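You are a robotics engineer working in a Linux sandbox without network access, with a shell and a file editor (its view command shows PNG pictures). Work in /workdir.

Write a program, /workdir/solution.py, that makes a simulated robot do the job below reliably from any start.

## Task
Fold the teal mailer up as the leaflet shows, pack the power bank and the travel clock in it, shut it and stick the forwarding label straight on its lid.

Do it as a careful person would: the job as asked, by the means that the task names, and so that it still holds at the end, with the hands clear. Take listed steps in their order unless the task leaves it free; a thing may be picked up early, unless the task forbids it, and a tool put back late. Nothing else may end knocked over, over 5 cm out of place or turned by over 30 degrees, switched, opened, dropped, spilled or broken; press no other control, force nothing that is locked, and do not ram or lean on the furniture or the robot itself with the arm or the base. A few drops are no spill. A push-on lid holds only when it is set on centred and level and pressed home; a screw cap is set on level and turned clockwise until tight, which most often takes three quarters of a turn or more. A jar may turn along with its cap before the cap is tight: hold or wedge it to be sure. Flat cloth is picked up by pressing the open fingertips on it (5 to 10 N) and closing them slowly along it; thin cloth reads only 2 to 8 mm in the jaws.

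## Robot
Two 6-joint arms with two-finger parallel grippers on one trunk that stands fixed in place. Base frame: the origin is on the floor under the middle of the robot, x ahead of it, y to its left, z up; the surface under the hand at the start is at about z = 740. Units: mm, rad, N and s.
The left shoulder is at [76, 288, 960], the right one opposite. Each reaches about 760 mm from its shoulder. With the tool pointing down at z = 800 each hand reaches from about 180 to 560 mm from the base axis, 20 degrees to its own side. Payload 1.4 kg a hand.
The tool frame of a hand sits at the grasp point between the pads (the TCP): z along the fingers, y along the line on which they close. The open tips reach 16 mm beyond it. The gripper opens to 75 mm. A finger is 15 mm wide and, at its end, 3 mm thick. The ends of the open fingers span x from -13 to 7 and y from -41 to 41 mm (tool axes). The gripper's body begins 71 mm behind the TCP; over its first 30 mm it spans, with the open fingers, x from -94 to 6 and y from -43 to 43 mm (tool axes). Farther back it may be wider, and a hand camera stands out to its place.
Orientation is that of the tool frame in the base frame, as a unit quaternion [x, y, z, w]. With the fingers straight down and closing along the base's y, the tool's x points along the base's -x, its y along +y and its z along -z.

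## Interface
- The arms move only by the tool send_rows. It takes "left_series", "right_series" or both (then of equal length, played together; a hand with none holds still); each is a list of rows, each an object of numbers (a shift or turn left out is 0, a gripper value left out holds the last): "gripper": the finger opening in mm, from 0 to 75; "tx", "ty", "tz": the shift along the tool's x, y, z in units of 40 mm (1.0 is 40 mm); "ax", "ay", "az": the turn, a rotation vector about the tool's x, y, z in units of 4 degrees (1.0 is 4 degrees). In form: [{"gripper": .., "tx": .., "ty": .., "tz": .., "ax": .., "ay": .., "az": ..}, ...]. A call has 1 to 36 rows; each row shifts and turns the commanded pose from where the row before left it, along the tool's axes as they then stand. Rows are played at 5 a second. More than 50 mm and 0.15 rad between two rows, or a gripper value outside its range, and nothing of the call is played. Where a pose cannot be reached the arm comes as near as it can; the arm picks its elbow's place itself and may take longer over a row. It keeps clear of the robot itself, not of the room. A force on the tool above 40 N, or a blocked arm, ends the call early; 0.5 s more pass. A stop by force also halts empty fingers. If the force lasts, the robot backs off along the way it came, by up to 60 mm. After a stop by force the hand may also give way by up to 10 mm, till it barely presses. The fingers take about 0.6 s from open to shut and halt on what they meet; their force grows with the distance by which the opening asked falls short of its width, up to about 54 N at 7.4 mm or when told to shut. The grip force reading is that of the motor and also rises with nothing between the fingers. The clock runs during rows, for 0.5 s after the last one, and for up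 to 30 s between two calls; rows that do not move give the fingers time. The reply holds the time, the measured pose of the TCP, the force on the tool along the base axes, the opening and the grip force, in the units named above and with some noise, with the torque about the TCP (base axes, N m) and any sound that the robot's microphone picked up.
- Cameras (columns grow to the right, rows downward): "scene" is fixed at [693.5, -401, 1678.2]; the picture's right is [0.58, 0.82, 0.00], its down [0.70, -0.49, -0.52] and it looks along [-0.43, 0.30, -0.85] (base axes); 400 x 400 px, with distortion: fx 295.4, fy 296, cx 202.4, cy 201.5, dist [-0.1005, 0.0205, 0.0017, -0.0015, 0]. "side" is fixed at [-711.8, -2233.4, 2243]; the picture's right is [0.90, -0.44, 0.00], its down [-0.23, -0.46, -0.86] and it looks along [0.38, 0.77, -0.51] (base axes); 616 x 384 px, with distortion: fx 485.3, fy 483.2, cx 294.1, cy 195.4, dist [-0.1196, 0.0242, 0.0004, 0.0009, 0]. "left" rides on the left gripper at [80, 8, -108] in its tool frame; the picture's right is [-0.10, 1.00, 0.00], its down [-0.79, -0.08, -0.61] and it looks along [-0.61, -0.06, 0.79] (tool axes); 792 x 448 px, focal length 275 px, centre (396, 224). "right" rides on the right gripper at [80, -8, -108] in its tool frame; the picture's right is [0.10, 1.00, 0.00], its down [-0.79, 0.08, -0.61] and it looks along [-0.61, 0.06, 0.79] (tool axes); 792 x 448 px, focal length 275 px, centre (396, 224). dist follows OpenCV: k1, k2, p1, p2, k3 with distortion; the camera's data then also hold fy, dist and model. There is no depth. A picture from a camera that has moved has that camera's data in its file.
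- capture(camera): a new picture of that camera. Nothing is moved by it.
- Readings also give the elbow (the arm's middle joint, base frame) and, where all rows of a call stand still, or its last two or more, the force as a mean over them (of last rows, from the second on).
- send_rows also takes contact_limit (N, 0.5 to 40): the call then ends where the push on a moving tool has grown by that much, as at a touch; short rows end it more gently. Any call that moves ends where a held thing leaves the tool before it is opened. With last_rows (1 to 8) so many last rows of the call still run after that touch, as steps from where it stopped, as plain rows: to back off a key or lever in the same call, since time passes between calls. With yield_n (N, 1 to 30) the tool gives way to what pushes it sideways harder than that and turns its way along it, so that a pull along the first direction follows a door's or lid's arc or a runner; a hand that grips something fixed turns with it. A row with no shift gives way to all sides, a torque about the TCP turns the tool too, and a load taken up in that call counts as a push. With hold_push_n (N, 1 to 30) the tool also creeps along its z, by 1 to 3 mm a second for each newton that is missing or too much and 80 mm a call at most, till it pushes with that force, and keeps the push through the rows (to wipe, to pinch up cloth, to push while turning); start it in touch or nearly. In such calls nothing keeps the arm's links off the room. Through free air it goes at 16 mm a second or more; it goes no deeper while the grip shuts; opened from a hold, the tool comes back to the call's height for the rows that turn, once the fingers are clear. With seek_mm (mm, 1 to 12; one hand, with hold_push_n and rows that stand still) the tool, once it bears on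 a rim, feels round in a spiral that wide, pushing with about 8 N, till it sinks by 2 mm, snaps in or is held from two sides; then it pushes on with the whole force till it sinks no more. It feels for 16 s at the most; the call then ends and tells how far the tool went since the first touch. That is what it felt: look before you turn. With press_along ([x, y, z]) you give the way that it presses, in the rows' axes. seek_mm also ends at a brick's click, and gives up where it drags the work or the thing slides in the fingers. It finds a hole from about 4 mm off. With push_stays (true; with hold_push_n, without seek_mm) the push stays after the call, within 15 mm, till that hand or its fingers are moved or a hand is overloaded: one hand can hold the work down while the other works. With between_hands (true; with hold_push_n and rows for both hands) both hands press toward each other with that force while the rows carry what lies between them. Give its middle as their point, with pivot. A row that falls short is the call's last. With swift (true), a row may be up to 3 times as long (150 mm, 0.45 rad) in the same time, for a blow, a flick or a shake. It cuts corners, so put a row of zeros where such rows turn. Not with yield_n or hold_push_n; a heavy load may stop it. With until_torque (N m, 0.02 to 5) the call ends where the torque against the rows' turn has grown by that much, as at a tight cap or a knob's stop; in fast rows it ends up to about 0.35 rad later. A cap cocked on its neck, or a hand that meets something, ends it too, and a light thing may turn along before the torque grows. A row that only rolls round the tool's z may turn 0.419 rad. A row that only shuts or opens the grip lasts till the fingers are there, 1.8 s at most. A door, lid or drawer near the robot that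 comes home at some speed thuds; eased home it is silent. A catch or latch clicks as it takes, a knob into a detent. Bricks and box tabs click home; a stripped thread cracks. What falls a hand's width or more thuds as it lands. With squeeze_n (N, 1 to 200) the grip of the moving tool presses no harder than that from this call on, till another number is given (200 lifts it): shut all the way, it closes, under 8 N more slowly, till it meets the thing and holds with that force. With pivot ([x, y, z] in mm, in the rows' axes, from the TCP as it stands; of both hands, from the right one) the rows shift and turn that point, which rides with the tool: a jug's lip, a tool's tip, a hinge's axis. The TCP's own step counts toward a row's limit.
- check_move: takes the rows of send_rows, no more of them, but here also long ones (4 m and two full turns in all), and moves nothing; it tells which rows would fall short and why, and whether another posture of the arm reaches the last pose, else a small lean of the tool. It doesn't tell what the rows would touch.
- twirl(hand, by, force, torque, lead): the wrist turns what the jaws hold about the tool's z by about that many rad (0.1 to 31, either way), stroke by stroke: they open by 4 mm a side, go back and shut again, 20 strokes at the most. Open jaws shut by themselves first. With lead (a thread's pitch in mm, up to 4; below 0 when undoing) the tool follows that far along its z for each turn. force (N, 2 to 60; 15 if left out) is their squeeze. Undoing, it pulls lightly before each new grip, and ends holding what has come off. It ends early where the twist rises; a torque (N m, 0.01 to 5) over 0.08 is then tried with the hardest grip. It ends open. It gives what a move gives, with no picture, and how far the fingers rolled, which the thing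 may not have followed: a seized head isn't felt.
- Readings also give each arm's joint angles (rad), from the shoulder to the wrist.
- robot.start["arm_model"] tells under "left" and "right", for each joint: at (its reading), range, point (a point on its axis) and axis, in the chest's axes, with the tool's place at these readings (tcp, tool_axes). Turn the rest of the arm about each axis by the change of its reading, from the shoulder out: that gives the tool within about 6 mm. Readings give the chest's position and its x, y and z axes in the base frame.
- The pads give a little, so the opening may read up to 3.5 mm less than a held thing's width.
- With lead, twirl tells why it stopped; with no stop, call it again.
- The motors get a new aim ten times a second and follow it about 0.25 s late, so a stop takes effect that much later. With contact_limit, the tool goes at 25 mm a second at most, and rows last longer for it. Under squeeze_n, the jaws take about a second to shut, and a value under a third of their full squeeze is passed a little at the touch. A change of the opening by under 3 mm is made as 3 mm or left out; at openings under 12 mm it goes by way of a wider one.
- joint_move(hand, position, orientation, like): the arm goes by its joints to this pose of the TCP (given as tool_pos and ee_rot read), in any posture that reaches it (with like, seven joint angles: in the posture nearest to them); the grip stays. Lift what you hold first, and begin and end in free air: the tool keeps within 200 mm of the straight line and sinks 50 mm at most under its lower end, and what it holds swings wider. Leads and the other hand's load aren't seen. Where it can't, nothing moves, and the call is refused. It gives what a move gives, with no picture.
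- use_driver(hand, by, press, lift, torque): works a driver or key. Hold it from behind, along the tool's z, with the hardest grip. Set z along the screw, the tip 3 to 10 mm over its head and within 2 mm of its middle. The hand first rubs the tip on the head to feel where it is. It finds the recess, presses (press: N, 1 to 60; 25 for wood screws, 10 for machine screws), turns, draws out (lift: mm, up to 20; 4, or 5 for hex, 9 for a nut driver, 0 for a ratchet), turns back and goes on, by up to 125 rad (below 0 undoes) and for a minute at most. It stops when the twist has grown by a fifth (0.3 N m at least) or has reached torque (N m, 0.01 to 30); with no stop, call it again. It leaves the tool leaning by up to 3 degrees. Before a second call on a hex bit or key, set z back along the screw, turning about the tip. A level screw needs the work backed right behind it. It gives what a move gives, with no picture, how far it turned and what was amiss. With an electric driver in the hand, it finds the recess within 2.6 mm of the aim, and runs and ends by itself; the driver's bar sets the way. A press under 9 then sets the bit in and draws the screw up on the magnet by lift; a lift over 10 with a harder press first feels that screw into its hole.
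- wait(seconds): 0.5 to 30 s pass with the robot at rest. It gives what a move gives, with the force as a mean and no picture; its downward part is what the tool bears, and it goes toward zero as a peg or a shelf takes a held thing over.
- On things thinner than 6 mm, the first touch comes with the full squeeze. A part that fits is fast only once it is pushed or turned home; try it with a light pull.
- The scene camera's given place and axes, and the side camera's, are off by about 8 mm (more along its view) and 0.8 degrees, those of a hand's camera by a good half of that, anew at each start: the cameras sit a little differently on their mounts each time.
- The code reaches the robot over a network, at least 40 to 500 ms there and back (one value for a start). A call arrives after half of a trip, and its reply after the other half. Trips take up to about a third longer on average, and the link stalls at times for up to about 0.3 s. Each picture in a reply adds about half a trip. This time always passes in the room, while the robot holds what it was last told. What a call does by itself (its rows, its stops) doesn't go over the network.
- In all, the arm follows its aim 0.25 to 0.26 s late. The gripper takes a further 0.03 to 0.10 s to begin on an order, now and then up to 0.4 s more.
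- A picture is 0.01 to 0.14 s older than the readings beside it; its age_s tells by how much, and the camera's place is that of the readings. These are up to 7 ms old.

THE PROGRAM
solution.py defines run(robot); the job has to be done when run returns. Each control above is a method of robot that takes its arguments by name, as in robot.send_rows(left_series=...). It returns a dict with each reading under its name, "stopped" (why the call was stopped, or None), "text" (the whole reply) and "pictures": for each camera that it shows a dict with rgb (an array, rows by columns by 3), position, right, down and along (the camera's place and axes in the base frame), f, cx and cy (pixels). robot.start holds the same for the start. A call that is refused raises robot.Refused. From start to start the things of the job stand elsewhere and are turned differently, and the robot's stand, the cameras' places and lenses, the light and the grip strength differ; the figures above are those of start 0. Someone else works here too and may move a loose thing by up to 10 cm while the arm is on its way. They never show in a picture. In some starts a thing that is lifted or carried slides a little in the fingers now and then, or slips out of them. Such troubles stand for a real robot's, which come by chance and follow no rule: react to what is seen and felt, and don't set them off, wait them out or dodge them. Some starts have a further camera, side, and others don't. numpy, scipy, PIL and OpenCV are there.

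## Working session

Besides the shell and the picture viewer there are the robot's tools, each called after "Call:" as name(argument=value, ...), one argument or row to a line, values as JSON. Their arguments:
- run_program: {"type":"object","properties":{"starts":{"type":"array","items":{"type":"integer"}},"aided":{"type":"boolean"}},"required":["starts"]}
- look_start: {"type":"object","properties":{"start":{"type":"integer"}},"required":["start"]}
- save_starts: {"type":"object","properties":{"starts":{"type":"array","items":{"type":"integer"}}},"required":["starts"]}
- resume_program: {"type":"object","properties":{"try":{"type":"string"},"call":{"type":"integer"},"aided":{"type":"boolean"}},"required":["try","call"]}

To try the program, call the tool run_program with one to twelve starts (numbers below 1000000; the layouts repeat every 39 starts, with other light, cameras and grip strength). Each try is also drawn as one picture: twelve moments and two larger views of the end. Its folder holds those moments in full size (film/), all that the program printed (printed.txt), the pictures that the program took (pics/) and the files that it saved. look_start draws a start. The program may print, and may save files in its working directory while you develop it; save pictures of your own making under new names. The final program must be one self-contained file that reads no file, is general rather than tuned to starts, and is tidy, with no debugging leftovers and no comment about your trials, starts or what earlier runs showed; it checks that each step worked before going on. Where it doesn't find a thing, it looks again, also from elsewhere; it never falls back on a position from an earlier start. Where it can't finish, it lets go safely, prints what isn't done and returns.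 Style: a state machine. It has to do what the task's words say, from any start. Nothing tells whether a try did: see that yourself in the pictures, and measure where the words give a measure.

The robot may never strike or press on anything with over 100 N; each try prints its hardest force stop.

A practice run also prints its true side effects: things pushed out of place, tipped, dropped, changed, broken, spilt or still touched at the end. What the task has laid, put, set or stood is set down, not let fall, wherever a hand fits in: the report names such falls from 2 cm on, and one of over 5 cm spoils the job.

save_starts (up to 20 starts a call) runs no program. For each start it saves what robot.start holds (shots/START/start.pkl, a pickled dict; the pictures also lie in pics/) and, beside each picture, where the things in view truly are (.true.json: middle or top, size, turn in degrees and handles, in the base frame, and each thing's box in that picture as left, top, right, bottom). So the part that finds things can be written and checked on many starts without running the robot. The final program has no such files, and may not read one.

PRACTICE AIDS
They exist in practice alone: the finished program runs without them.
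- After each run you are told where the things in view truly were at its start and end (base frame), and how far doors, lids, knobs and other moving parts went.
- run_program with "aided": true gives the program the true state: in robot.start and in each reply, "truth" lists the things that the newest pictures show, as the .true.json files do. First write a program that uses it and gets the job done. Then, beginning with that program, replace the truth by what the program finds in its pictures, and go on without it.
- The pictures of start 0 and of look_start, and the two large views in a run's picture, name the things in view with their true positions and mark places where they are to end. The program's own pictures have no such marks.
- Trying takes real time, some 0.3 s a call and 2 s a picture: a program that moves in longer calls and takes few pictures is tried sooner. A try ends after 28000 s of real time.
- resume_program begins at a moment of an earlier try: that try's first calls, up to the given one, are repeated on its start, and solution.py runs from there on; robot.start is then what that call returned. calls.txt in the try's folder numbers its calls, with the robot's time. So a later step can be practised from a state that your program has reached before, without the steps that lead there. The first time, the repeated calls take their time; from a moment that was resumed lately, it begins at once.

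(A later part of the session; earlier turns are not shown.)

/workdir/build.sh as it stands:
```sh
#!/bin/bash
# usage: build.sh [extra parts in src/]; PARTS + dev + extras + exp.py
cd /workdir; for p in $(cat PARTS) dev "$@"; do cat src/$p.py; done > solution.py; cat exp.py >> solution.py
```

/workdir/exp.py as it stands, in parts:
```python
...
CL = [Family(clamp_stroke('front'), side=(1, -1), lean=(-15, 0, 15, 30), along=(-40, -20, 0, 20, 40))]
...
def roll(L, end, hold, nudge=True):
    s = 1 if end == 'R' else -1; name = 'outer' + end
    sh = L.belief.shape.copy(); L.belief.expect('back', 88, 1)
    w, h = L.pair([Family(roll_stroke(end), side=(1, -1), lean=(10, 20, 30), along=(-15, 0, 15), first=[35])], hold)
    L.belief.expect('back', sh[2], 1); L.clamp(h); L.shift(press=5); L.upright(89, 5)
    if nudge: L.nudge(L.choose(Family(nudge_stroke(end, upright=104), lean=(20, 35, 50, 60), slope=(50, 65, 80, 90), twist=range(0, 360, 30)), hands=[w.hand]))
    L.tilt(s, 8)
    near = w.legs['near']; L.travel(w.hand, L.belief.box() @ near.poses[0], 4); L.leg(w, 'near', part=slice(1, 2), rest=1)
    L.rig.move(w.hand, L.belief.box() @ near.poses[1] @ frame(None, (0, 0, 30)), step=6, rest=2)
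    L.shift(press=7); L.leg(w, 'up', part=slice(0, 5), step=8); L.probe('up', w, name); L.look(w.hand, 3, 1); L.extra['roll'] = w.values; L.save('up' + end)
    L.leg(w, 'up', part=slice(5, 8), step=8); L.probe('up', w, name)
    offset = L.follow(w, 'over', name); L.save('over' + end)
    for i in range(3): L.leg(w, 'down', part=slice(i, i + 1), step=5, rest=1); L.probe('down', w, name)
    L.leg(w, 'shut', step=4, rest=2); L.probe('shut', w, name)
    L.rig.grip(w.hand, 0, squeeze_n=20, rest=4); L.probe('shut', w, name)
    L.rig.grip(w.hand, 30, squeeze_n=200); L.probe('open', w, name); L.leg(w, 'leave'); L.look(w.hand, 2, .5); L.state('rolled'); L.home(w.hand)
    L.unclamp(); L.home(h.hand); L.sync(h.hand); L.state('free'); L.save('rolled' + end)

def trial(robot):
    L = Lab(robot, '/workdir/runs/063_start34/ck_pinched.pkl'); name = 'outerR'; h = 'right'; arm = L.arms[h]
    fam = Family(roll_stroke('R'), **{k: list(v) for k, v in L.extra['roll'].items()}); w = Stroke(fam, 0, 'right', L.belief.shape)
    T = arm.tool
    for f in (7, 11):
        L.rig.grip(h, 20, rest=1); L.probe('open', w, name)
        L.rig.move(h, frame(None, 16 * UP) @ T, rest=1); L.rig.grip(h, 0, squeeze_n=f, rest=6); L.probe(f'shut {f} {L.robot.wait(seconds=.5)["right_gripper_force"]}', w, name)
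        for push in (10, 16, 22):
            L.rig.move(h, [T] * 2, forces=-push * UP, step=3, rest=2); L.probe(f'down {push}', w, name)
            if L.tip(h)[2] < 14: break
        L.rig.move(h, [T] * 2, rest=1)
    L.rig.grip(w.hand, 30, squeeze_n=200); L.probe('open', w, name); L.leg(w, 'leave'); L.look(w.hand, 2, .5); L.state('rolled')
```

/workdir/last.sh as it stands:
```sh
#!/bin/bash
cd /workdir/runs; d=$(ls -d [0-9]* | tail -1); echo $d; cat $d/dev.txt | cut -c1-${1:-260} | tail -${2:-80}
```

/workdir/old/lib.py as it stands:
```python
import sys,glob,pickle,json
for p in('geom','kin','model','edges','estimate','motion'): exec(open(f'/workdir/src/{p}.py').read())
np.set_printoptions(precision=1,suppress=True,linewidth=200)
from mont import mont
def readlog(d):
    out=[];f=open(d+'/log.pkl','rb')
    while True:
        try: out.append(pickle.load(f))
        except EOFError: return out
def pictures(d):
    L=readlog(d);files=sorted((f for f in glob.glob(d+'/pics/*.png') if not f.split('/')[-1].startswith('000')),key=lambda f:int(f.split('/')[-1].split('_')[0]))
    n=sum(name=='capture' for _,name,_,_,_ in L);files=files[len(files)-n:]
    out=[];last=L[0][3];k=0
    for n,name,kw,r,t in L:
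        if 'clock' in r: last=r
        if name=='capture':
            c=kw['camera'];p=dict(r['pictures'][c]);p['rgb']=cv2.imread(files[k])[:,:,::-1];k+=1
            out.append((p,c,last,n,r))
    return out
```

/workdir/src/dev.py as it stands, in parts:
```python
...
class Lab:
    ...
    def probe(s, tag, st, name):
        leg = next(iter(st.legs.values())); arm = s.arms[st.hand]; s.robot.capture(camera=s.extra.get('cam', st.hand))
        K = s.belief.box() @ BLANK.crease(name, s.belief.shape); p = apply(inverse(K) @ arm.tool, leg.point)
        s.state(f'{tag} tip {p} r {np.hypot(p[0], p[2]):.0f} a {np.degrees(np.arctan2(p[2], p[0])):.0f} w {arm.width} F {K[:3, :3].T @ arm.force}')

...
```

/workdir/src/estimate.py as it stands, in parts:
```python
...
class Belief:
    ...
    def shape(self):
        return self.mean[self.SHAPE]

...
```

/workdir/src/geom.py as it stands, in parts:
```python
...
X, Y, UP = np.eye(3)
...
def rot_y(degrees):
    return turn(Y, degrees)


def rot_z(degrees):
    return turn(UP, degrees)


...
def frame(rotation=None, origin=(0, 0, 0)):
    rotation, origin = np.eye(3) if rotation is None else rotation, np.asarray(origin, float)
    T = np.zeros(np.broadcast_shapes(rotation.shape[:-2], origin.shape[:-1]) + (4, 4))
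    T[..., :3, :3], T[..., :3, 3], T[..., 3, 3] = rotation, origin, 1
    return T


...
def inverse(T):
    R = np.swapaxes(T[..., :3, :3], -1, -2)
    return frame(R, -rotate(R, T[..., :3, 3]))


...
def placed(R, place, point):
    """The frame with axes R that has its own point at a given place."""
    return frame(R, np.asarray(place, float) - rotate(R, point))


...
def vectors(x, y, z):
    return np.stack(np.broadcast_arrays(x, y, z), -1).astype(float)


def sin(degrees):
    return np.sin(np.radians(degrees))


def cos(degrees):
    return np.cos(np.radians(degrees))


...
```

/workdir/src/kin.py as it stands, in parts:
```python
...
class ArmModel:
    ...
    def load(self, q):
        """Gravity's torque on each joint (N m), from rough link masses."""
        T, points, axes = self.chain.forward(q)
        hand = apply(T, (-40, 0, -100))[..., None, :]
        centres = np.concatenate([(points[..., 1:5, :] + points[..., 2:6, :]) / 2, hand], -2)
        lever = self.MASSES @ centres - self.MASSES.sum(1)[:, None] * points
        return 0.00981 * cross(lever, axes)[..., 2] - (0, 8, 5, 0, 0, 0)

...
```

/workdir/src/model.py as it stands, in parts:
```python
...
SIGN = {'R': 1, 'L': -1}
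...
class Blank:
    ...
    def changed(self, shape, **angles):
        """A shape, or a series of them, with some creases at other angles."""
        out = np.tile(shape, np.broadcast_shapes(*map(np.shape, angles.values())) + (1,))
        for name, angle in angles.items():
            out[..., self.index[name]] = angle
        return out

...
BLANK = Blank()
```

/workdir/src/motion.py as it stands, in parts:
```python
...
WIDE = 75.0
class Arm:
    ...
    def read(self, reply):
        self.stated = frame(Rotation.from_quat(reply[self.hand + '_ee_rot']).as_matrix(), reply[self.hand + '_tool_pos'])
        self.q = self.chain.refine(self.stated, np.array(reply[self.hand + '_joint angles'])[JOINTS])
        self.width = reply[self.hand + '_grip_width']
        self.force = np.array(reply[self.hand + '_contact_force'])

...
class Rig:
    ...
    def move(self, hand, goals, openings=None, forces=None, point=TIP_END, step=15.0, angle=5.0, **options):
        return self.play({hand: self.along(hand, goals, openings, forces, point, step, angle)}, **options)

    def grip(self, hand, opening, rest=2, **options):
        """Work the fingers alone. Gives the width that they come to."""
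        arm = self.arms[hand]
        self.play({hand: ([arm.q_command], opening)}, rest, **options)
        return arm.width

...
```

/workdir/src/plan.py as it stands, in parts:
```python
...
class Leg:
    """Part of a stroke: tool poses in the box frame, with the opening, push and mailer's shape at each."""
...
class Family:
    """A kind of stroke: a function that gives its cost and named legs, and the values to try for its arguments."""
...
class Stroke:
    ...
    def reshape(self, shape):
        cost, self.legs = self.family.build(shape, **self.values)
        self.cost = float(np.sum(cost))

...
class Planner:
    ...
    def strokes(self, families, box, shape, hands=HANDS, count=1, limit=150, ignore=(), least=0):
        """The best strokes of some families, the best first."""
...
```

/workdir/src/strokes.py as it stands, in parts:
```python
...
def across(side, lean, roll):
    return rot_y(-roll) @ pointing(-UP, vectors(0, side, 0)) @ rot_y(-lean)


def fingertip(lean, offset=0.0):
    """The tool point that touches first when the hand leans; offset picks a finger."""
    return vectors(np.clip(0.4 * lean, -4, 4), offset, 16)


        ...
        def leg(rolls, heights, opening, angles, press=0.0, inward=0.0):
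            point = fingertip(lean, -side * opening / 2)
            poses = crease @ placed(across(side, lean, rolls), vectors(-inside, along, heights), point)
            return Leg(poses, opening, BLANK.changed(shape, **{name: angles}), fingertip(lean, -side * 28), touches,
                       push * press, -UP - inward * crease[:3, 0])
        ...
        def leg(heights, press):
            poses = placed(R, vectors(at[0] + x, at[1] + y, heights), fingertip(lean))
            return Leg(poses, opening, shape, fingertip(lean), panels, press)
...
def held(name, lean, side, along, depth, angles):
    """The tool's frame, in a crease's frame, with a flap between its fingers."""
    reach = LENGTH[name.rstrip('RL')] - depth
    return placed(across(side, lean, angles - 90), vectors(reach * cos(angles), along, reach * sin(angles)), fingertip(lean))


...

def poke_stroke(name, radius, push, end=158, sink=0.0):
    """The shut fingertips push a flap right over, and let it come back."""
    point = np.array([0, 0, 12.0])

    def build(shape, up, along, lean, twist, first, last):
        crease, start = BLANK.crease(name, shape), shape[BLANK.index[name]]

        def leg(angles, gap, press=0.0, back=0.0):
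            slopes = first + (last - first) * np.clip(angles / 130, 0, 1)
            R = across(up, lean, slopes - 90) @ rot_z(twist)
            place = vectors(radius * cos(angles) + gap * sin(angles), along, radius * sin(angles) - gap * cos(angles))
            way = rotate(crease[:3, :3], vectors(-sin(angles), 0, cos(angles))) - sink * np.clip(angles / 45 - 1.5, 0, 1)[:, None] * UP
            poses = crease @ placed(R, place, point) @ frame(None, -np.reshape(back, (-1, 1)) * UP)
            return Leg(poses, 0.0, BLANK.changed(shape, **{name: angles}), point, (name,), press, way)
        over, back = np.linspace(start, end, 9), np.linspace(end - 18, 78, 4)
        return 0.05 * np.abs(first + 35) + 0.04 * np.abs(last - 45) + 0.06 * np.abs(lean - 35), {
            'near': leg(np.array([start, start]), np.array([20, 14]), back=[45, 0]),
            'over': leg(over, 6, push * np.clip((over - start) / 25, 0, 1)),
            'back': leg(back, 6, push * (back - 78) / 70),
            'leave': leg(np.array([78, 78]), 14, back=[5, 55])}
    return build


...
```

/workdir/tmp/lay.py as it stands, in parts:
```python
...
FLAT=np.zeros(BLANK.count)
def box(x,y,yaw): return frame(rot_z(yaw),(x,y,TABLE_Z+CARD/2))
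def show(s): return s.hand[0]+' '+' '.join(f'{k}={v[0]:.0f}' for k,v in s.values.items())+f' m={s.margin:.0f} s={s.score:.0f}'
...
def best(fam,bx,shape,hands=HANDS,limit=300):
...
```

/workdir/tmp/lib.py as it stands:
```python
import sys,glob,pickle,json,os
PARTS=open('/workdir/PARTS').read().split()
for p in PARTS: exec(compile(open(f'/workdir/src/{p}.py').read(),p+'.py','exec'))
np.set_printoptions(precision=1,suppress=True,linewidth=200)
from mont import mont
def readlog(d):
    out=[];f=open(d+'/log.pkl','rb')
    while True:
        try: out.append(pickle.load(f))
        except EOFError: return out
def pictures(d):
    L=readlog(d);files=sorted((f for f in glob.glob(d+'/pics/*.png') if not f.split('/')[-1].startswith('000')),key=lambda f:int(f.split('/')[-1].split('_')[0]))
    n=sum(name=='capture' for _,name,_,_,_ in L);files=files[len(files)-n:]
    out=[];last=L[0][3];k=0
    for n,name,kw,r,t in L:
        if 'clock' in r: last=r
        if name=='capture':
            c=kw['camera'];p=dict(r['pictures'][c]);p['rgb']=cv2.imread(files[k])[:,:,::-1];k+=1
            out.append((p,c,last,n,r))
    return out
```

Call:
resume_program(
  try="063_start34",
  call=362,
  aided=true,
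)

```text
start 34: the program ran to its end; ended at 776 s after 26 calls; force stops 0; side effects: parcel front is still touched; picture: runs/069_start34/film.png
truly, at the start (base frame, mm): teal mailer middle [417.0, -26.0, 741.0], turned -120.0 degrees; power bank middle [588.0, -297.0, 748.0], turned -177.0 degrees; teal mailer inside top [420.0, -28.0, 743.0], turned -120.0 degrees; travel clock middle [507.0, -442.0, 749.0], turned -10.0 degrees; forwarding label middle [557.0, 295.0, 815.0], turned -127.0 degrees; teal mailer right inner wall middle [323.0, -190.0, 741.0], turned to 0.0 degrees (shut 90.0, open 0.0); teal mailer right wall top middle [340.0, -161.0, 741.0], turned to -0.0 degrees (shut 90.0, open 0.0); teal mailer right outer wall middle [357.0, -130.0, 741.0], turned to -0.0 degrees (shut 90.0, open 0.0); teal mailer right front ear middle [287.0, -78.0, 741.0], turned to -0.0 degrees (shut 90.0, open 0.0); teal mailer front wall middle [341.0, 17.0, 741.0], turned to 0.0 degrees (shut 90.0, open 0.0); teal mailer right back ear middle [437.0, -165.0, 741.0], turned to -0.0 degrees (shut 90.0, open 0.0); teal mailer left front ear middle [396.0, 112.0, 741.0], turned to -0.0 degrees (shut 90.0, open 0.0); teal mailer left outer wall middle [477.0, 78.0, 741.0], turned to -0.0 degrees (shut 90.0, open 0.0); teal mailer back wall middle [493.0, -70.0, 741.0], turned to -0.0 degrees (shut 90.0, open 0.0); teal mailer right lid wing middle [519.0, -200.0, 741.0], turned to 0.0 degrees (shut 90.0, open 0.0); teal mailer left wall top middle [494.0, 108.0, 741.0], turned to -0.0 degrees (shut 90.0, open 0.0)
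truly, at the end (base frame, mm): teal mailer middle [427.0, 18.0, 742.0], turned -91.0 degrees; power bank middle [588.0, -297.0, 748.0], turned -177.0 degrees; teal mailer inside top [431.0, 18.0, 743.0], turned -91.0 degrees; travel clock middle [507.0, -442.0, 749.0], turned -10.0 degrees; forwarding label middle [557.0, 295.0, 815.0], turned -127.0 degrees; teal mailer front wall middle [370.0, 19.0, 773.0], turned to 89.1 degrees (shut 90.0, open 0.0); teal mailer left front ear middle [397.0, 102.0, 772.0], turned to 92.8 degrees (shut 90.0, open 0.0); teal mailer right wall top middle [425.0, -68.0, 805.0], turned to 84.3 degrees (shut 90.0, open 0.0); teal mailer right front ear middle [393.0, -67.0, 772.0], turned to 89.5 degrees (shut 90.0, open 0.0); teal mailer right inner wall middle [425.0, -64.0, 774.0], turned to 95.0 degrees (shut 90.0, open 0.0); teal mailer right outer wall middle [425.0, -71.0, 773.0], turned to 89.6 degrees (shut 90.0, open 0.0); teal mailer right back ear middle [458.0, -68.0, 773.0], turned to 89.5 degrees (shut 90.0, open 0.0); teal mailer left back ear middle [462.0, 106.0, 773.0], turned to 81.5 degrees (shut 90.0, open 0.0); teal mailer right lid wing middle [484.0, -84.0, 860.0], turned to 1.3 degrees (shut 90.0, open 0.0); teal mailer left outer wall middle [430.0, 138.0, 742.0], turned to 0.7 degrees (shut 90.0, open 0.0); teal mailer back wall middle [485.0, 16.0, 773.0], turned to 88.1 degrees (shut 90.0, open 0.0)
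truly, parts that move: teal mailer right inner wall turns from 90 (shut) to 0 (open) degrees: 0 at the start, 0 to 110.5 on the way, 95 at the end; teal mailer right wall top turns from 90 (shut) to 0 (open) degrees: -0 at the start, -0 to 85.1 on the way, 84.3 at the end; teal mailer right outer wall turns from 90 (shut) to 0 (open) degrees: -0 at the start, -0 to 90.4 on the way, 89.6 at the end; teal mailer right front ear turns from 90 (shut) to 0 (open) degrees: -0 at the start, -0 to 90 on the way, 89.5 at the end; teal mailer front wall turns from 90 (shut) to 0 (open) degrees: 0 at the start, 0 to 89.8 on the way, 89.1 at the end; teal mailer right back ear turns from 90 (shut) to 0 (open) degrees: -0 at the start, -0 to 90 on the way, 89.5 at the end; teal mailer left front ear turns from 90 (shut) to 0 (open) degrees: -0 at the start, -0 to 92.8 on the way, 92.8 at the end; teal mailer left outer wall turns from 90 (shut) to 0 (open) degrees: -0 at the start, -0 to 0.7 on the way, 0.7 at the end
```

```bash
cd /workdir; ./last.sh 220 30
```

```text
069_start34
364 open tip [-2.   0.8 16. ] r 16 a 97 w 19.5 F [-1.9  2.5 -1.1] | [427.0, 19.0, 742.0] -91.0 0 b=86 beL=82 beR=90 f=89 feL=93 feR=90 iR=107 oR=90 tR=70
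368 shut 7 5.1 tip [-1.5  0.3 29.4] r 29 a 93 w 9.4 F [-1.9  1.8  0.2] | [427.0, 18.0, 742.0] -91.0 0 b=86 beL=82 beR=90 f=89 feL=93 feR=90 iR=106 oR=90 tR=74
   !! 369 heard: click, click
370 down 10 tip [-1.9 -1.5  7.3] r 8 a 104 w 9.4 F [-1.5  0.1  9.3] | [427.0, 18.0, 741.0] -91.0 0 b=88 beL=82 beR=90 f=89 feL=93 feR=90 iR=96 oR=90 tR=85
373 open tip [-2.9 -1.  14.3] r 15 a 102 w 20.3 F [ 0.4  0.5 -3.5] | [427.0, 18.0, 742.0] -91.0 1 b=88 beL=82 beR=90 f=90 feL=93 feR=90 iR=95 oR=90 tR=84
377 shut 11 22.2 tip [-1.8  0.  29.7] r 30 a 94 w 9.1 F [-3.1  2.1 -0.6] | [427.0, 18.0, 742.0] -91.0 1 b=88 beL=82 beR=90 f=90 feL=93 feR=90 iR=96 oR=90 tR=84
379 down 10 tip [-2.1 -0.2 25.7] r 26 a 95 w 9.1 F [ 1.4 -5.2 22.9] | [427.0, 18.0, 741.0] -91.0 0 b=88 beL=82 beR=90 f=89 feL=93 feR=90 iR=96 oR=90 tR=84
381 down 16 tip [-2.  -2.8 20.9] r 21 a 95 w 9.1 F [ 1.2 -6.5 27.5] | [427.0, 18.0, 741.0] -91.0 0 b=88 beL=82 beR=90 f=89 feL=93 feR=90 iR=96 oR=90 tR=84
383 down 22 tip [-1.6 -3.9 19. ] r 19 a 95 w 9.1 F [ 3.6 -8.2 33. ] | [427.0, 18.0, 741.0] -91.0 0 b=88 beL=82 beR=90 f=89 feL=93 feR=90 iR=96 oR=90 tR=85
386 open tip [-4.3 -0.3 15.5] r 16 a 105 w 30.1 F [ 0.8 -0.7  1.3] | [427.0, 18.0, 742.0] -91.0 0 b=88 beL=82 beR=90 f=89 feL=93 feR=90 iR=95 oR=90 tR=84
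388 look right 229 363 0.39 [425.7  20.4 741.4   0.    0.  -91.5] true [427.0, 18.0, 742.0] -91.0
388 rolled | [427.0, 18.0, 742.0] -91.0 0 b=88 beL=82 beR=90 f=89 feL=93 feR=90 iR=95 oR=90 tR=84
```

```bash
cd /workdir
python3 - <<'E'
s=open('exp.py').read()
s=s.replace('''    L.rig.grip(w.hand, 0, squeeze_n=20, rest=4); L.probe('shut', w, name)
''','''    L.rig.grip(w.hand, 0, squeeze_n=30, rest=5); L.probe('shut', w, name)
    T = L.arms[w.hand].tool; L.rig.grip(w.hand, 20, rest=1); L.rig.move(w.hand, frame(None, 16 * UP) @ T, rest=1); L.rig.grip(w.hand, 0, squeeze_n=7, rest=6); L.probe('light', w, name)
    L.rig.move(w.hand, [T] * 2, forces=-10 * UP, step=3, rest=2); L.probe('slid', w, name); L.rig.move(w.hand, [T] * 2, rest=1)
''')
s=s.replace("L.leg(w, 'shut', step=4, rest=2); L.probe('shut', w, name)\n    L.rig.grip(w.hand, 0, squeeze_n=30","L.leg(w, 'shut', step=4, rest=2, squeeze_n=20); L.probe('shut', w, name)\n    L.rig.grip(w.hand, 0, squeeze_n=30")
s=s[:s.index('def trial')]+'''def trial(robot):
    L = Lab(robot, '/workdir/runs/067_start34/ck_pressed.pkl')
    roll(L, 'L', CL, nudge=False)
'''
open('exp.py','w').write(s)
E
./build.sh; python3 dry.py 34
```

```text
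409 pair left {'side': 1, 'lean': 30, 'along': 0, 'first': 35} 11 hold {'side': 1, 'lean': 30, 'along': 40} 20 score 0 0.4s
dry done, clock 85
```

Call:
resume_program(
  try="067_start34",
  call=409,
  aided=true,
)

```text
start 34: the program ran to its end; ended at 928 s after 67 calls; force stops 0; side effects: none; picture: runs/070_start34/film.png
truly, at the start (base frame, mm): teal mailer middle [417.0, -26.0, 741.0], turned -120.0 degrees; power bank middle [588.0, -297.0, 748.0], turned -177.0 degrees; teal mailer inside top [420.0, -28.0, 743.0], turned -120.0 degrees; travel clock middle [507.0, -442.0, 749.0], turned -10.0 degrees; forwarding label middle [557.0, 295.0, 815.0], turned -127.0 degrees; teal mailer right inner wall middle [323.0, -190.0, 741.0], turned to 0.0 degrees (shut 90.0, open 0.0); teal mailer right wall top middle [340.0, -161.0, 741.0], turned to -0.0 degrees (shut 90.0, open 0.0); teal mailer right outer wall middle [357.0, -130.0, 741.0], turned to -0.0 degrees (shut 90.0, open 0.0); teal mailer right front ear middle [287.0, -78.0, 741.0], turned to -0.0 degrees (shut 90.0, open 0.0); teal mailer front wall middle [341.0, 17.0, 741.0], turned to 0.0 degrees (shut 90.0, open 0.0); teal mailer right back ear middle [437.0, -165.0, 741.0], turned to -0.0 degrees (shut 90.0, open 0.0); teal mailer left front ear middle [396.0, 112.0, 741.0], turned to -0.0 degrees (shut 90.0, open 0.0); teal mailer left outer wall middle [477.0, 78.0, 741.0], turned to -0.0 degrees (shut 90.0, open 0.0); teal mailer back wall middle [493.0, -70.0, 741.0], turned to -0.0 degrees (shut 90.0, open 0.0); teal mailer right lid wing middle [519.0, -200.0, 741.0], turned to 0.0 degrees (shut 90.0, open 0.0); teal mailer left wall top middle [494.0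, 108.0, 741.0], turned to -0.0 degrees (shut 90.0, open 0.0)
truly, at the end (base frame, mm): teal mailer middle [428.0, 16.0, 741.0], turned -92.0 degrees; power bank middle [588.0, -297.0, 748.0], turned -177.0 degrees; teal mailer inside top [432.0, 16.0, 743.0], turned -92.0 degrees; travel clock middle [507.0, -442.0, 749.0], turned -10.0 degrees; forwarding label middle [557.0, 295.0, 815.0], turned -127.0 degrees; teal mailer left front ear middle [398.0, 102.0, 772.0], turned to 89.5 degrees (shut 90.0, open 0.0); teal mailer left wall top middle [430.0, 101.0, 805.0], turned to 80.9 degrees (shut 90.0, open 0.0); teal mailer left lid wing middle [487.0, 115.0, 860.0], turned to 0.7 degrees (shut 90.0, open 0.0); teal mailer left outer wall middle [430.0, 105.0, 773.0], turned to 89.6 degrees (shut 90.0, open 0.0); teal mailer left inner wall middle [430.0, 98.0, 775.0], turned to 98.4 degrees (shut 90.0, open 0.0); teal mailer right wall top middle [425.0, -69.0, 804.0], turned to 93.6 degrees (shut 90.0, open 0.0); teal mailer right lid wing middle [482.0, -86.0, 860.0], turned to 1.2 degrees (shut 90.0, open 0.0); teal mailer right outer wall middle [425.0, -72.0, 773.0], turned to 89.6 degrees (shut 90.0, open 0.0); teal mailer right inner wall middle [425.0, -65.0, 773.0], turned to 85.7 degrees (shut 90.0, open 0.0); teal mailer front wall middle [371.0, 18.0, 773.0], turned to 89.3 degrees (shut 90.0, open 0.0); teal mailer tuck flap middle [486.0, 15.0, 942.0], turned to -1.1 degrees (shut 90.0, open 0.0)
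truly, parts that move: teal mailer right inner wall turns from 90 (shut) to 0 (open) degrees: 0 at the start, 0 to 102.8 on the way, 85.7 at the end; teal mailer right wall top turns from 90 (shut) to 0 (open) degrees: -0 at the start, -0 to 94.9 on the way, 93.6 at the end; teal mailer right outer wall turns from 90 (shut) to 0 (open) degrees: -0 at the start, -0 to 89.7 on the way, 89.6 at the end; teal mailer right front ear turns from 90 (shut) to 0 (open) degrees: -0 at the start, -0 to -0 on the way, -0 at the end; teal mailer front wall turns from 90 (shut) to 0 (open) degrees: 0 at the start, 0 to 90.6 on the way, 89.3 at the end; teal mailer right back ear turns from 90 (shut) to 0 (open) degrees: -0 at the start, -0 to 89.5 on the way, 89.5 at the end; teal mailer left front ear turns from 90 (shut) to 0 (open) degrees: -0 at the start, -0 to 92.8 on the way, 89.5 at the end; teal mailer left outer wall turns from 90 (shut) to 0 (open) degrees: -0 at the start, -0 to 90.4 on the way, 89.6 at the end
```

```bash
cd /workdir; ./last.sh 220 50
```

```text
070_start34
409 pair left {'side': 1, 'lean': 30, 'along': 0, 'first': 35} 11 hold {'side': 1, 'lean': 30, 'along': 40} 20 score 0 0.4s
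411 look right 208 331 0.42 [423.6  20.4 741.4   0.    0.  -91.9] true [427.0, 18.0, 742.0] -91.0
418 clamped tip [ 35.4 -56.1  39.5] w 2.6 F [-2.6 -1.5  1.2] | [427.0, 18.0, 742.0] -91.0 0 b=88 beL=82 beR=90 f=90 feL=93 iR=86 oR=90 tR=94
421 shifted tip [ 35.9 -55.9  39. ] w 2.6 F [3.3 2.6 4.8] | [427.0, 18.0, 742.0] -91.0 0 b=88 beL=82 beR=90 f=91 feL=93 iR=86 oR=90 tR=94
423 upright tip [ 36.4 -57.   38.8] w 2.6 F [4.4 2.  5. ] | [427.0, 18.0, 743.0] -91.0 2 b=88 beL=82 beR=90 f=91 feL=93 iR=86 oR=90 tR=94
427 tilted tip [ 41.3 -58.4  46.8] w 2.6 F [-4.2 -3.5  1.4] | [424.0, 18.0, 755.0] -91.0 8 b=88 beL=82 beR=90 f=91 feL=93 iR=86 oR=90 tR=94
433 shifted tip [ 37.1 -57.1  38.5] w 2.6 F [2.3 1.1 9.8] | [427.0, 17.0, 743.0] -91.0 1 b=88 beR=90 f=90 feL=93 iR=86 oL=6 oR=90 tR=94
435 up tip [55.9  0.2 88. ] r 104 a 58 w 50.2 F [ 1.2  0.4 -2.8] | [427.0, 17.0, 742.0] -92.0 1 beL=87 beR=90 f=90 feL=93 iL=7 iR=86 oL=64 oR=90 tL=8 tR=94
436 look left 87 258 0.34 [422.6  16.5 741.4   0.   -0.  -91.8] true [427.0, 17.0, 742.0] -92.0
436 checkpoint upL
438 up tip [-5.7 -0.2 82.9] r 83 a 94 w 50.2 F [2.9 1.9 3.1] | [427.0, 17.0, 742.0] -92.0 0 beL=90 beR=90 f=90 feL=93 iL=13 iR=86 oL=90 oR=90 tL=30 tR=94
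440 over e [-2.  -0.3  1.6] o [-1.6 -0.2  1.3] tip [-15.2  -0.3  73. ] r 75 a 102 w 45.1 F [ 1.3 -0.8  4. ] | [427.0, 17.0, 741.0] -92.0 0 beL=90 f=90 feL=93 iL=13 iR=86 oL=90 oR=90 tL=48 tR=94
442 over e [1.3 0.3 3.2] o [-0.6  0.   3.9] tip [-15.1   0.3  57.8] r 60 a 105 w 51.4 F [0.4 3.  4.2] | [427.0, 17.0, 741.0] -92.0 0 b=88 beL=89 f=90 feL=93 iL=12 iR=86 oL=88 oR=90 tL=74 tR=94
444 over e [1.5 0.7 0.7] o [0.7 0.6 4.4] tip [-15.3   0.7  48.2] r 51 a 108 w 48.5 F [0.8 3.4 2. ] | [427.0, 17.0, 741.0] -92.0 0 b=88 beL=89 f=90 feL=93 iL=11 iR=86 oL=86 oR=90 tL=94 tR=94
446 over e [-0.9 -0.5 -0.7] o [-0.1  0.2  3.9] tip [-16.2  -0.5  42.7] r 46 a 111 w 44.5 F [2.4 3.3 4.3] | [427.0, 17.0, 741.0] -92.0 0 b=88 beL=89 f=90 feL=92 iL=24 iR=86 oL=87 oR=90 tL=92 tR=94
446 checkpoint overL
448 down tip [-18.3   0.3  30.5] r 36 a 121 w 39.8 F [4.5 2.3 5.5] | [427.0, 17.0, 741.0] -92.0 0 b=88 beL=90 f=90 feL=92 iL=34 iR=86 oL=90 oR=90 tL=100 tR=94
450 down tip [-15.4   0.9  23.6] r 28 a 123 w 34.4 F [3.4 2.9 3.8] | [427.0, 17.0, 741.0] -92.0 0 b=88 beL=90 f=90 feL=91 iL=47 iR=86 oL=90 oR=90 tL=99 tR=94
452 down tip [-11.6   2.6  15. ] r 19 a 128 w 27.8 F [-1.1 -1.   2.2] | [427.0, 17.0, 741.0] -92.0 0 b=88 beL=90 f=90 feL=91 iL=60 iR=86 oL=90 oR=90 tL=99 tR=94
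454 shut tip [-8.   2.1 16.1] r 18 a 117 w 20.6 F [-2.2 -0.7  0.2] | [427.0, 17.0, 742.0] -92.0 0 b=88 beL=89 f=90 feL=90 iL=81 iR=86 oL=89 oR=90 tL=85 tR=94
456 shut tip [-2.2  1.2 16.3] r 16 a 98 w 8.8 F [-1.6 -2.6  0.2] | [428.0, 17.0, 742.0] -92.0 0 b=88 beL=90 f=89 feL=90 iL=104 iR=86 oL=90 oR=90 tL=76 tR=94
   !! 458 heard: click, click
460 light tip [-2.5  4.4 29.1] r 29 a 95 w 9.1 F [ 0.1 -0.1 -0. ] | [428.0, 17.0, 742.0] -92.0 0 b=89 beL=90 f=89 feL=90 iL=100 iR=86 oL=90 oR=90 tL=81 tR=94
462 slid tip [-2.   4.  25.6] r 26 a 94 w 9.1 F [ 0.7  7.4 25.2] | [428.0, 17.0, 741.0] -92.0 0 b=89 beL=90 f=89 feL=90 iL=100 iR=86 oL=90 oR=90 tL=81 tR=94
465 open tip [-2.9  2.7 14.5] r 15 a 101 w 30.2 F [0.3 1.6 1.5] | [428.0, 17.0, 742.0] -92.0 0 b=89 beL=90 f=89 feL=90 iL=98 iR=86 oL=90 oR=90 tL=81 tR=94
467 look left 205 344 0.35 [425.2  17.  741.4   0.   -0.  -92.2] true [428.0, 17.0, 742.0] -92.0
467 rolled | [428.0, 17.0, 742.0] -92.0 0 b=89 beL=90 f=89 feL=90 iL=98 iR=86 oL=90 oR=90 tL=81 tR=94
473 look right 234 376 0.46 [425.4  17.4 741.4   0.   -0.  -92.6] true [428.0, 16.0, 741.0] -92.0
476 look right 331 423 0.24 [425.6  16.4 741.4   0.   -0.  -91.9] true [428.0, 16.0, 741.0] -92.0
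476 free | [428.0, 16.0, 741.0] -92.0 0 f=89 feL=90 iL=98 iR=86 oL=90 oR=90 tL=81 tR=94
476 checkpoint rolledL
```

```bash
cd /workdir
cat >> src/strokes.py <<'E'


def thing_stroke(pose, half):
    """A hand takes a flat thing across its width, or sets it down; the pose is that of its underside."""
    def build(shape, facing, lean, tilt, along):
        R = rot_y(tilt) @ across(facing, lean, 0)
        width = 2 * half[0] / cos(tilt)
        grip = pose @ placed(R, vectors(0, along - 4 * facing * sin(lean), 3 + (half[0] + 6) * np.abs(sin(tilt))), fingertip(lean))

        def leg(heights, opening):
            return Leg(frame(None, np.reshape(heights, (-1, 1)) * UP) @ grip, opening, shape, fingertip(lean))
        return 0.05 * np.abs(lean - 25) + 0.6 * np.abs(tilt) + 0.1 * np.abs(along), {
            'near': leg([85, 30], np.minimum(width + 14, WIDE)), 'in': leg([0], np.minimum(width + 14, WIDE))}
    return build


def wing_stroke(end, lowered=42.0):
    """A hand takes a lid wing by its faces, folds it in and lowers the lid till the wing is inside the box."""
    name, up = 'wing' + end, SIGN[end]

    def build(shape, lean, along):
        def leg(lids, wings, opening=0.0, back=0.0):
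            both = BLANK.changed(shape, lid=lids, wingR=wings, wingL=wings)
            poses = BLANK.crease(name, both) @ held(name, lean, up, up * along, 26, np.asarray(wings, float))
            return Leg(poses @ frame(None, -np.reshape(back, (-1, 1)) * UP), opening, both, touches=(name,))
        lid, start = shape[BLANK.index['lid']], shape[BLANK.index[name]]
        return 0.04 * np.abs(lean - 50), {
            'near': leg(lid, [start, start], 30.0, [80, 48]), 'in': leg(lid, [start], 30.0), 'press': leg(lid, [start]),
            'fold': leg(np.linspace(lid, -3, 5), np.linspace(20, 97, 5)),
            'lower': leg(np.linspace(10, lowered, 4), [97, 96, 94, 92]),
            'leave': leg(lowered - 4, [91, 91], 18.0, [5, 65])}
    return build


def cap_stroke(reach=27.0, bend=116.0, lowered=71.0):
    """Two fingertips straddle the tuck's crease, bend the tuck in and lower it behind the front wall."""
    def build(shape, side, lean, along):
        def leg(lids, tucks, press=0.0, back=0.0, spread=0.0):
            lids, tucks = np.broadcast_arrays(np.asarray(lids, float), np.asarray(tucks, float))
            both = BLANK.changed(shape, lid=lids, tuck=tucks)
            on_lid, on_tuck = vectors(-reach, 0, -2.0), vectors(reach * cos(tucks) + 2 * sin(tucks), 0, reach * sin(tucks) - 2 * cos(tucks))
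            R = across(side, lean, tucks / 2 - 180)
            crease = BLANK.crease('tuck', both)
            poses = crease @ placed(R, (on_lid + on_tuck) / 2 + vectors(0, along, 0), fingertip(lean))
            return Leg(poses @ frame(None, -np.reshape(back, (-1, 1)) * UP), np.linalg.norm(on_tuck - on_lid, axis=-1) + spread,
                       both, fingertip(lean), ('lid', 'tuck'), press, crease[..., :3, 2])
        lid, tuck = shape[BLANK.index['lid']], shape[BLANK.index['tuck']]
        return 0.05 * np.abs(lean) + 0.05 * np.abs(along), {
            'near': leg([lid, lid], tuck, back=[70, 22]),
            'bend': leg(np.linspace(lid, 50, 4), np.linspace(tuck, bend, 4), np.linspace(0, 3, 4)),
            'lower': leg(np.linspace(55, lowered, 4), bend, 4),
            'leave': leg([lowered, lowered], bend, back=[3, 60], spread=14)}
    return build
E
python3 - <<'E'
s=open('/workdir/src/strokes.py').read()
s=s.replace("def poke_stroke(name, radius, push, end=158, sink=0.0):","def poke_stroke(name, radius, push, end=158, sink=0.0, rest=78):")
s=s.replace("np.linspace(end - 18, 78, 4)","np.linspace(end - 18, rest, 4)").replace("push * (back - 78) / 70","push * (back - rest) / 70").replace("leg(np.array([78, 78]), 14, back=[5, 55])","leg(np.array([rest, rest]), 14, back=[5, 55])")
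open('/workdir/src/strokes.py','w').write(s)
E
cat > tmp/items.py <<'E'
from lay import *
FAR=box(3000,0,0)
for n in range(39):
    T={t['name']:t for t in json.load(open(f'/workdir/shots/{n}/pics/000_scene.true.json'))['things']};line=f'{n:2d} m{T["teal mailer"]["centre"][:2]} {T["teal mailer"]["yaw"]:.0f}'
    for k in ('power bank','travel clock'):
        t=T[k];pose=inverse(FAR)@frame(rot_z(t['yaw']),(*t['centre'][:2],740))
        s=best(Family(thing_stroke(pose,np.array(t['size'])/2),facing=(1,-1),lean=(-45,-30,-15,0,15,25,35,45,60),tilt=(0,-5,5,-10,10),along=(0,-15,15)),FAR,FLAT)
        line+=f' | {k[0]} {t["centre"][0]:.0f},{t["centre"][1]:.0f},{t["yaw"]:.0f} '+show(s).replace('facing','f').replace('along','a')
    print(line)
E
cd tmp; python3 items.py
```

```text
 0 m[290.0, 27.0] -71 | p 243,-371,-86 r f=-1 lean=-15 tilt=0 a=0 m=19 s=12 | t 377,-241,-43 r f=-1 lean=25 tilt=0 a=0 m=19 s=14
 1 m[382.0, 100.0] -96 | p 653,-256,-89 r f=-1 lean=45 tilt=0 a=0 m=15 s=13 | t 351,-306,148 r f=1 lean=25 tilt=0 a=0 m=19 s=14
 2 m[462.0, 54.0] -120 | p 536,-214,-172 r f=1 lean=25 tilt=0 a=0 m=13 s=13 | t 294,-224,139 r f=1 lean=25 tilt=0 a=0 m=20 s=14
 3 m[458.0, 48.0] -90 | p 457,-260,-92 r f=-1 lean=25 tilt=0 a=0 m=18 s=14 | t 588,-161,-71 r f=-1 lean=25 tilt=0 a=0 m=14 s=14
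 4 m[295.0, 94.0] -133 | p 542,-280,-101 r f=-1 lean=25 tilt=0 a=0 m=17 s=14 | t 344,-200,43 r f=1 lean=25 tilt=0 a=0 m=19 s=14
 5 m[384.0, 2.0] -111 | p 559,-241,-22 r f=-1 lean=25 tilt=0 a=0 m=17 s=14 | t 378,-275,93 r f=1 lean=25 tilt=0 a=0 m=19 s=14
 6 m[368.0, -40.0] -69 | p 574,-422,136 r f=1 lean=35 tilt=0 a=0 m=16 s=14 | t 410,-395,-167 r f=-1 lean=25 tilt=0 a=0 m=19 s=14
 7 m[417.0, 8.0] -67 | p 436,-331,-121 r f=-1 lean=25 tilt=0 a=0 m=19 s=14 | t 243,-221,133 r f=1 lean=-15 tilt=0 a=0 m=19 s=12
 8 m[458.0, 80.0] 45 | p 518,-213,36 r f=1 lean=25 tilt=0 a=0 m=18 s=14 | t 386,-248,-105 r f=-1 lean=25 tilt=0 a=0 m=19 s=14
 9 m[479.0, -70.0] -103 | p 702,-319,24 r f=-1 lean=-45 tilt=-10 a=0 m=-12 s=-21 | t 575,-404,93 r f=1 lean=25 tilt=0 a=0 m=17 s=14
10 m[392.0, -75.0] 45 | p 610,-389,-19 r f=-1 lean=35 tilt=-10 a=0 m=5 s=-2 | t 425,-365,-131 r f=-1 lean=25 tilt=0 a=0 m=19 s=14
11 m[364.0, -42.0] -17 | p 398,-447,-84 r f=-1 lean=25 tilt=0 a=0 m=19 s=14 | t 387,-299,105 r f=1 lean=25 tilt=0 a=0 m=19 s=14
12 m[288.0, -25.0] -98 | p 426,-331,-103 r f=-1 lean=25 tilt=0 a=0 m=19 s=14 | t 550,-218,86 r f=1 lean=25 tilt=0 a=0 m=17 s=14
13 m[319.0, 43.0] -98 | p 480,-292,-128 r f=-1 lean=25 tilt=0 a=0 m=18 s=14 | t 643,-163,102 r f=1 lean=45 tilt=0 a=0 m=15 s=13
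14 m[329.0, 78.0] -43 | p 543,-220,126 r f=1 lean=25 tilt=0 a=0 m=17 s=14 | t 297,-249,152 r f=1 lean=25 tilt=0 a=0 m=19 s=14
15 m[446.0, 79.0] -3 | p 509,-249,-55 r f=-1 lean=25 tilt=0 a=0 m=18 s=14 | t 343,-341,-69 r f=-1 lean=25 tilt=0 a=0 m=19 s=14
16 m[461.0, 49.0] -101 | p 460,-263,132 r f=1 lean=25 tilt=0 a=0 m=18 s=14 | t 686,-264,80 r f=1 lean=45 tilt=0 a=0 m=14 s=13
17 m[340.0, 125.0] -151 | p 374,-309,52 r f=1 lean=25 tilt=0 a=0 m=19 s=14 | t 254,-141,-82 r f=-1 lean=-15 tilt=0 a=0 m=19 s=12
18 m[365.0, 21.0] -35 | p 504,-402,-60 r f=-1 lean=25 tilt=0 a=0 m=18 s=14 | t 326,-241,-143 r f=-1 lean=25 tilt=0 a=0 m=19 s=14
19 m[400.0, 108.0] 175 | p 579,-174,-86 r f=-1 lean=25 tilt=0 a=0 m=16 s=14 | t 351,-274,-131 r f=-1 lean=25 tilt=0 a=0 m=19 s=14
20 m[416.0, 50.0] -107 | p 567,-238,3 r f=-1 lean=25 tilt=-5 a=0 m=11 s=8 | t 681,-166,-28 r f=-1 lean=45 tilt=-10 a=-15 m=6 s=-2
21 m[359.0, -44.0] -7 | p 381,-235,6 r f=-1 lean=25 tilt=0 a=0 m=19 s=14 | t 233,-259,163 r f=1 lean=-30 tilt=0 a=0 m=17 s=11
22 m[366.0, 197.0] 163 | p 421,-286,127 r f=1 lean=25 tilt=0 a=0 m=19 s=14 | t 274,-292,-46 r f=-1 lean=0 tilt=0 a=0 m=19 s=13
23 m[295.0, 163.0] -92 | p 360,-89,140 l f=-1 lean=25 tilt=0 a=0 m=15 s=14 | t 477,-44,68 l f=1 lean=25 tilt=0 a=0 m=16 s=14
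24 m[384.0, -31.0] -106 | p 515,-336,-32 r f=-1 lean=25 tilt=0 a=0 m=18 s=14 | t 399,-296,58 r f=1 lean=25 tilt=0 a=0 m=19 s=14
25 m[466.0, 130.0] -158 | p 556,-201,54 r f=1 lean=25 tilt=0 a=0 m=17 s=14 | t 391,-182,66 r f=1 lean=25 tilt=0 a=0 m=19 s=14
26 m[529.0, -103.0] 110 | p 565,-385,-141 r f=-1 lean=25 tilt=0 a=0 m=17 s=14 | t 416,-341,-21 r f=-1 lean=25 tilt=0 a=0 m=19 s=14
27 m[419.0, 38.0] -66 | p 486,-333,-20 r f=-1 lean=25 tilt=0 a=0 m=18 s=14 | t 607,-186,-49 r f=-1 lean=35 tilt=0 a=0 m=16 s=14
28 m[448.0, -4.0] -83 | p 649,-199,-128 r f=-1 lean=45 tilt=5 a=0 m=15 s=10 | t 608,-341,82 r f=1 lean=35 tilt=0 a=0 m=16 s=14
29 m[335.0, -11.0] -104 | p 290,-408,-74 r f=-1 lean=0 tilt=0 a=0 m=19 s=13 | t 512,-321,93 r f=1 lean=25 tilt=0 a=0 m=18 s=14
30 m[427.0, -73.0] -93 | p 673,-256,63 r f=1 lean=45 tilt=0 a=0 m=14 s=13 | t 545,-278,-41 r f=-1 lean=25 tilt=0 a=0 m=17 s=14
31 m[352.0, -17.0] -76 | p 556,-159,-26 r f=-1 lean=25 tilt=0 a=0 m=17 s=14 | t 563,-282,-51 r f=-1 lean=25 tilt=0 a=0 m=17 s=14
32 m[332.0, 161.0] -120 | p 474,-108,144 r f=1 lean=25 tilt=0 a=0 m=18 s=14 | t 330,-201,163 r f=1 lean=25 tilt=0 a=0 m=19 s=14
33 m[349.0, 77.0] -118 | p 413,-165,-57 r f=-1 lean=25 tilt=0 a=0 m=19 s=14 | t 278,-231,-124 r f=-1 lean=0 tilt=0 a=0 m=19 s=13
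34 m[417.0, -26.0] -120 | p 588,-297,-177 r f=-1 lean=25 tilt=10 a=0 m=13 s=7 | t 507,-442,-10 r f=1 lean=25 tilt=0 a=0 m=18 s=14
35 m[391.0, -80.0] 40 | p 301,-326,49 r f=1 lean=25 tilt=0 a=0 m=15 s=14 | t 493,-264,-136 r f=-1 lean=25 tilt=0 a=0 m=18 s=14
36 m[438.0, 11.0] -87 | p 653,-282,103 r f=1 lean=45 tilt=0 a=0 m=15 s=13 | t 426,-262,89 r f=1 lean=25 tilt=0 a=0 m=19 s=14
37 m[377.0, 9.0] -84 | p 685,-129,-148 l f=-1 lean=60 tilt=0 a=-15 m=-20 s=-23 | t 367,-344,-83 r f=-1 lean=25 tilt=0 a=0 m=19 s=14
38 m[387.0, 95.0] -94 | p 583,-214,152 r f=1 lean=35 tilt=0 a=0 m=16 s=14 | t 637,-88,-104 r f=-1 lean=45 tilt=0 a=-15 m=15 s=12
```

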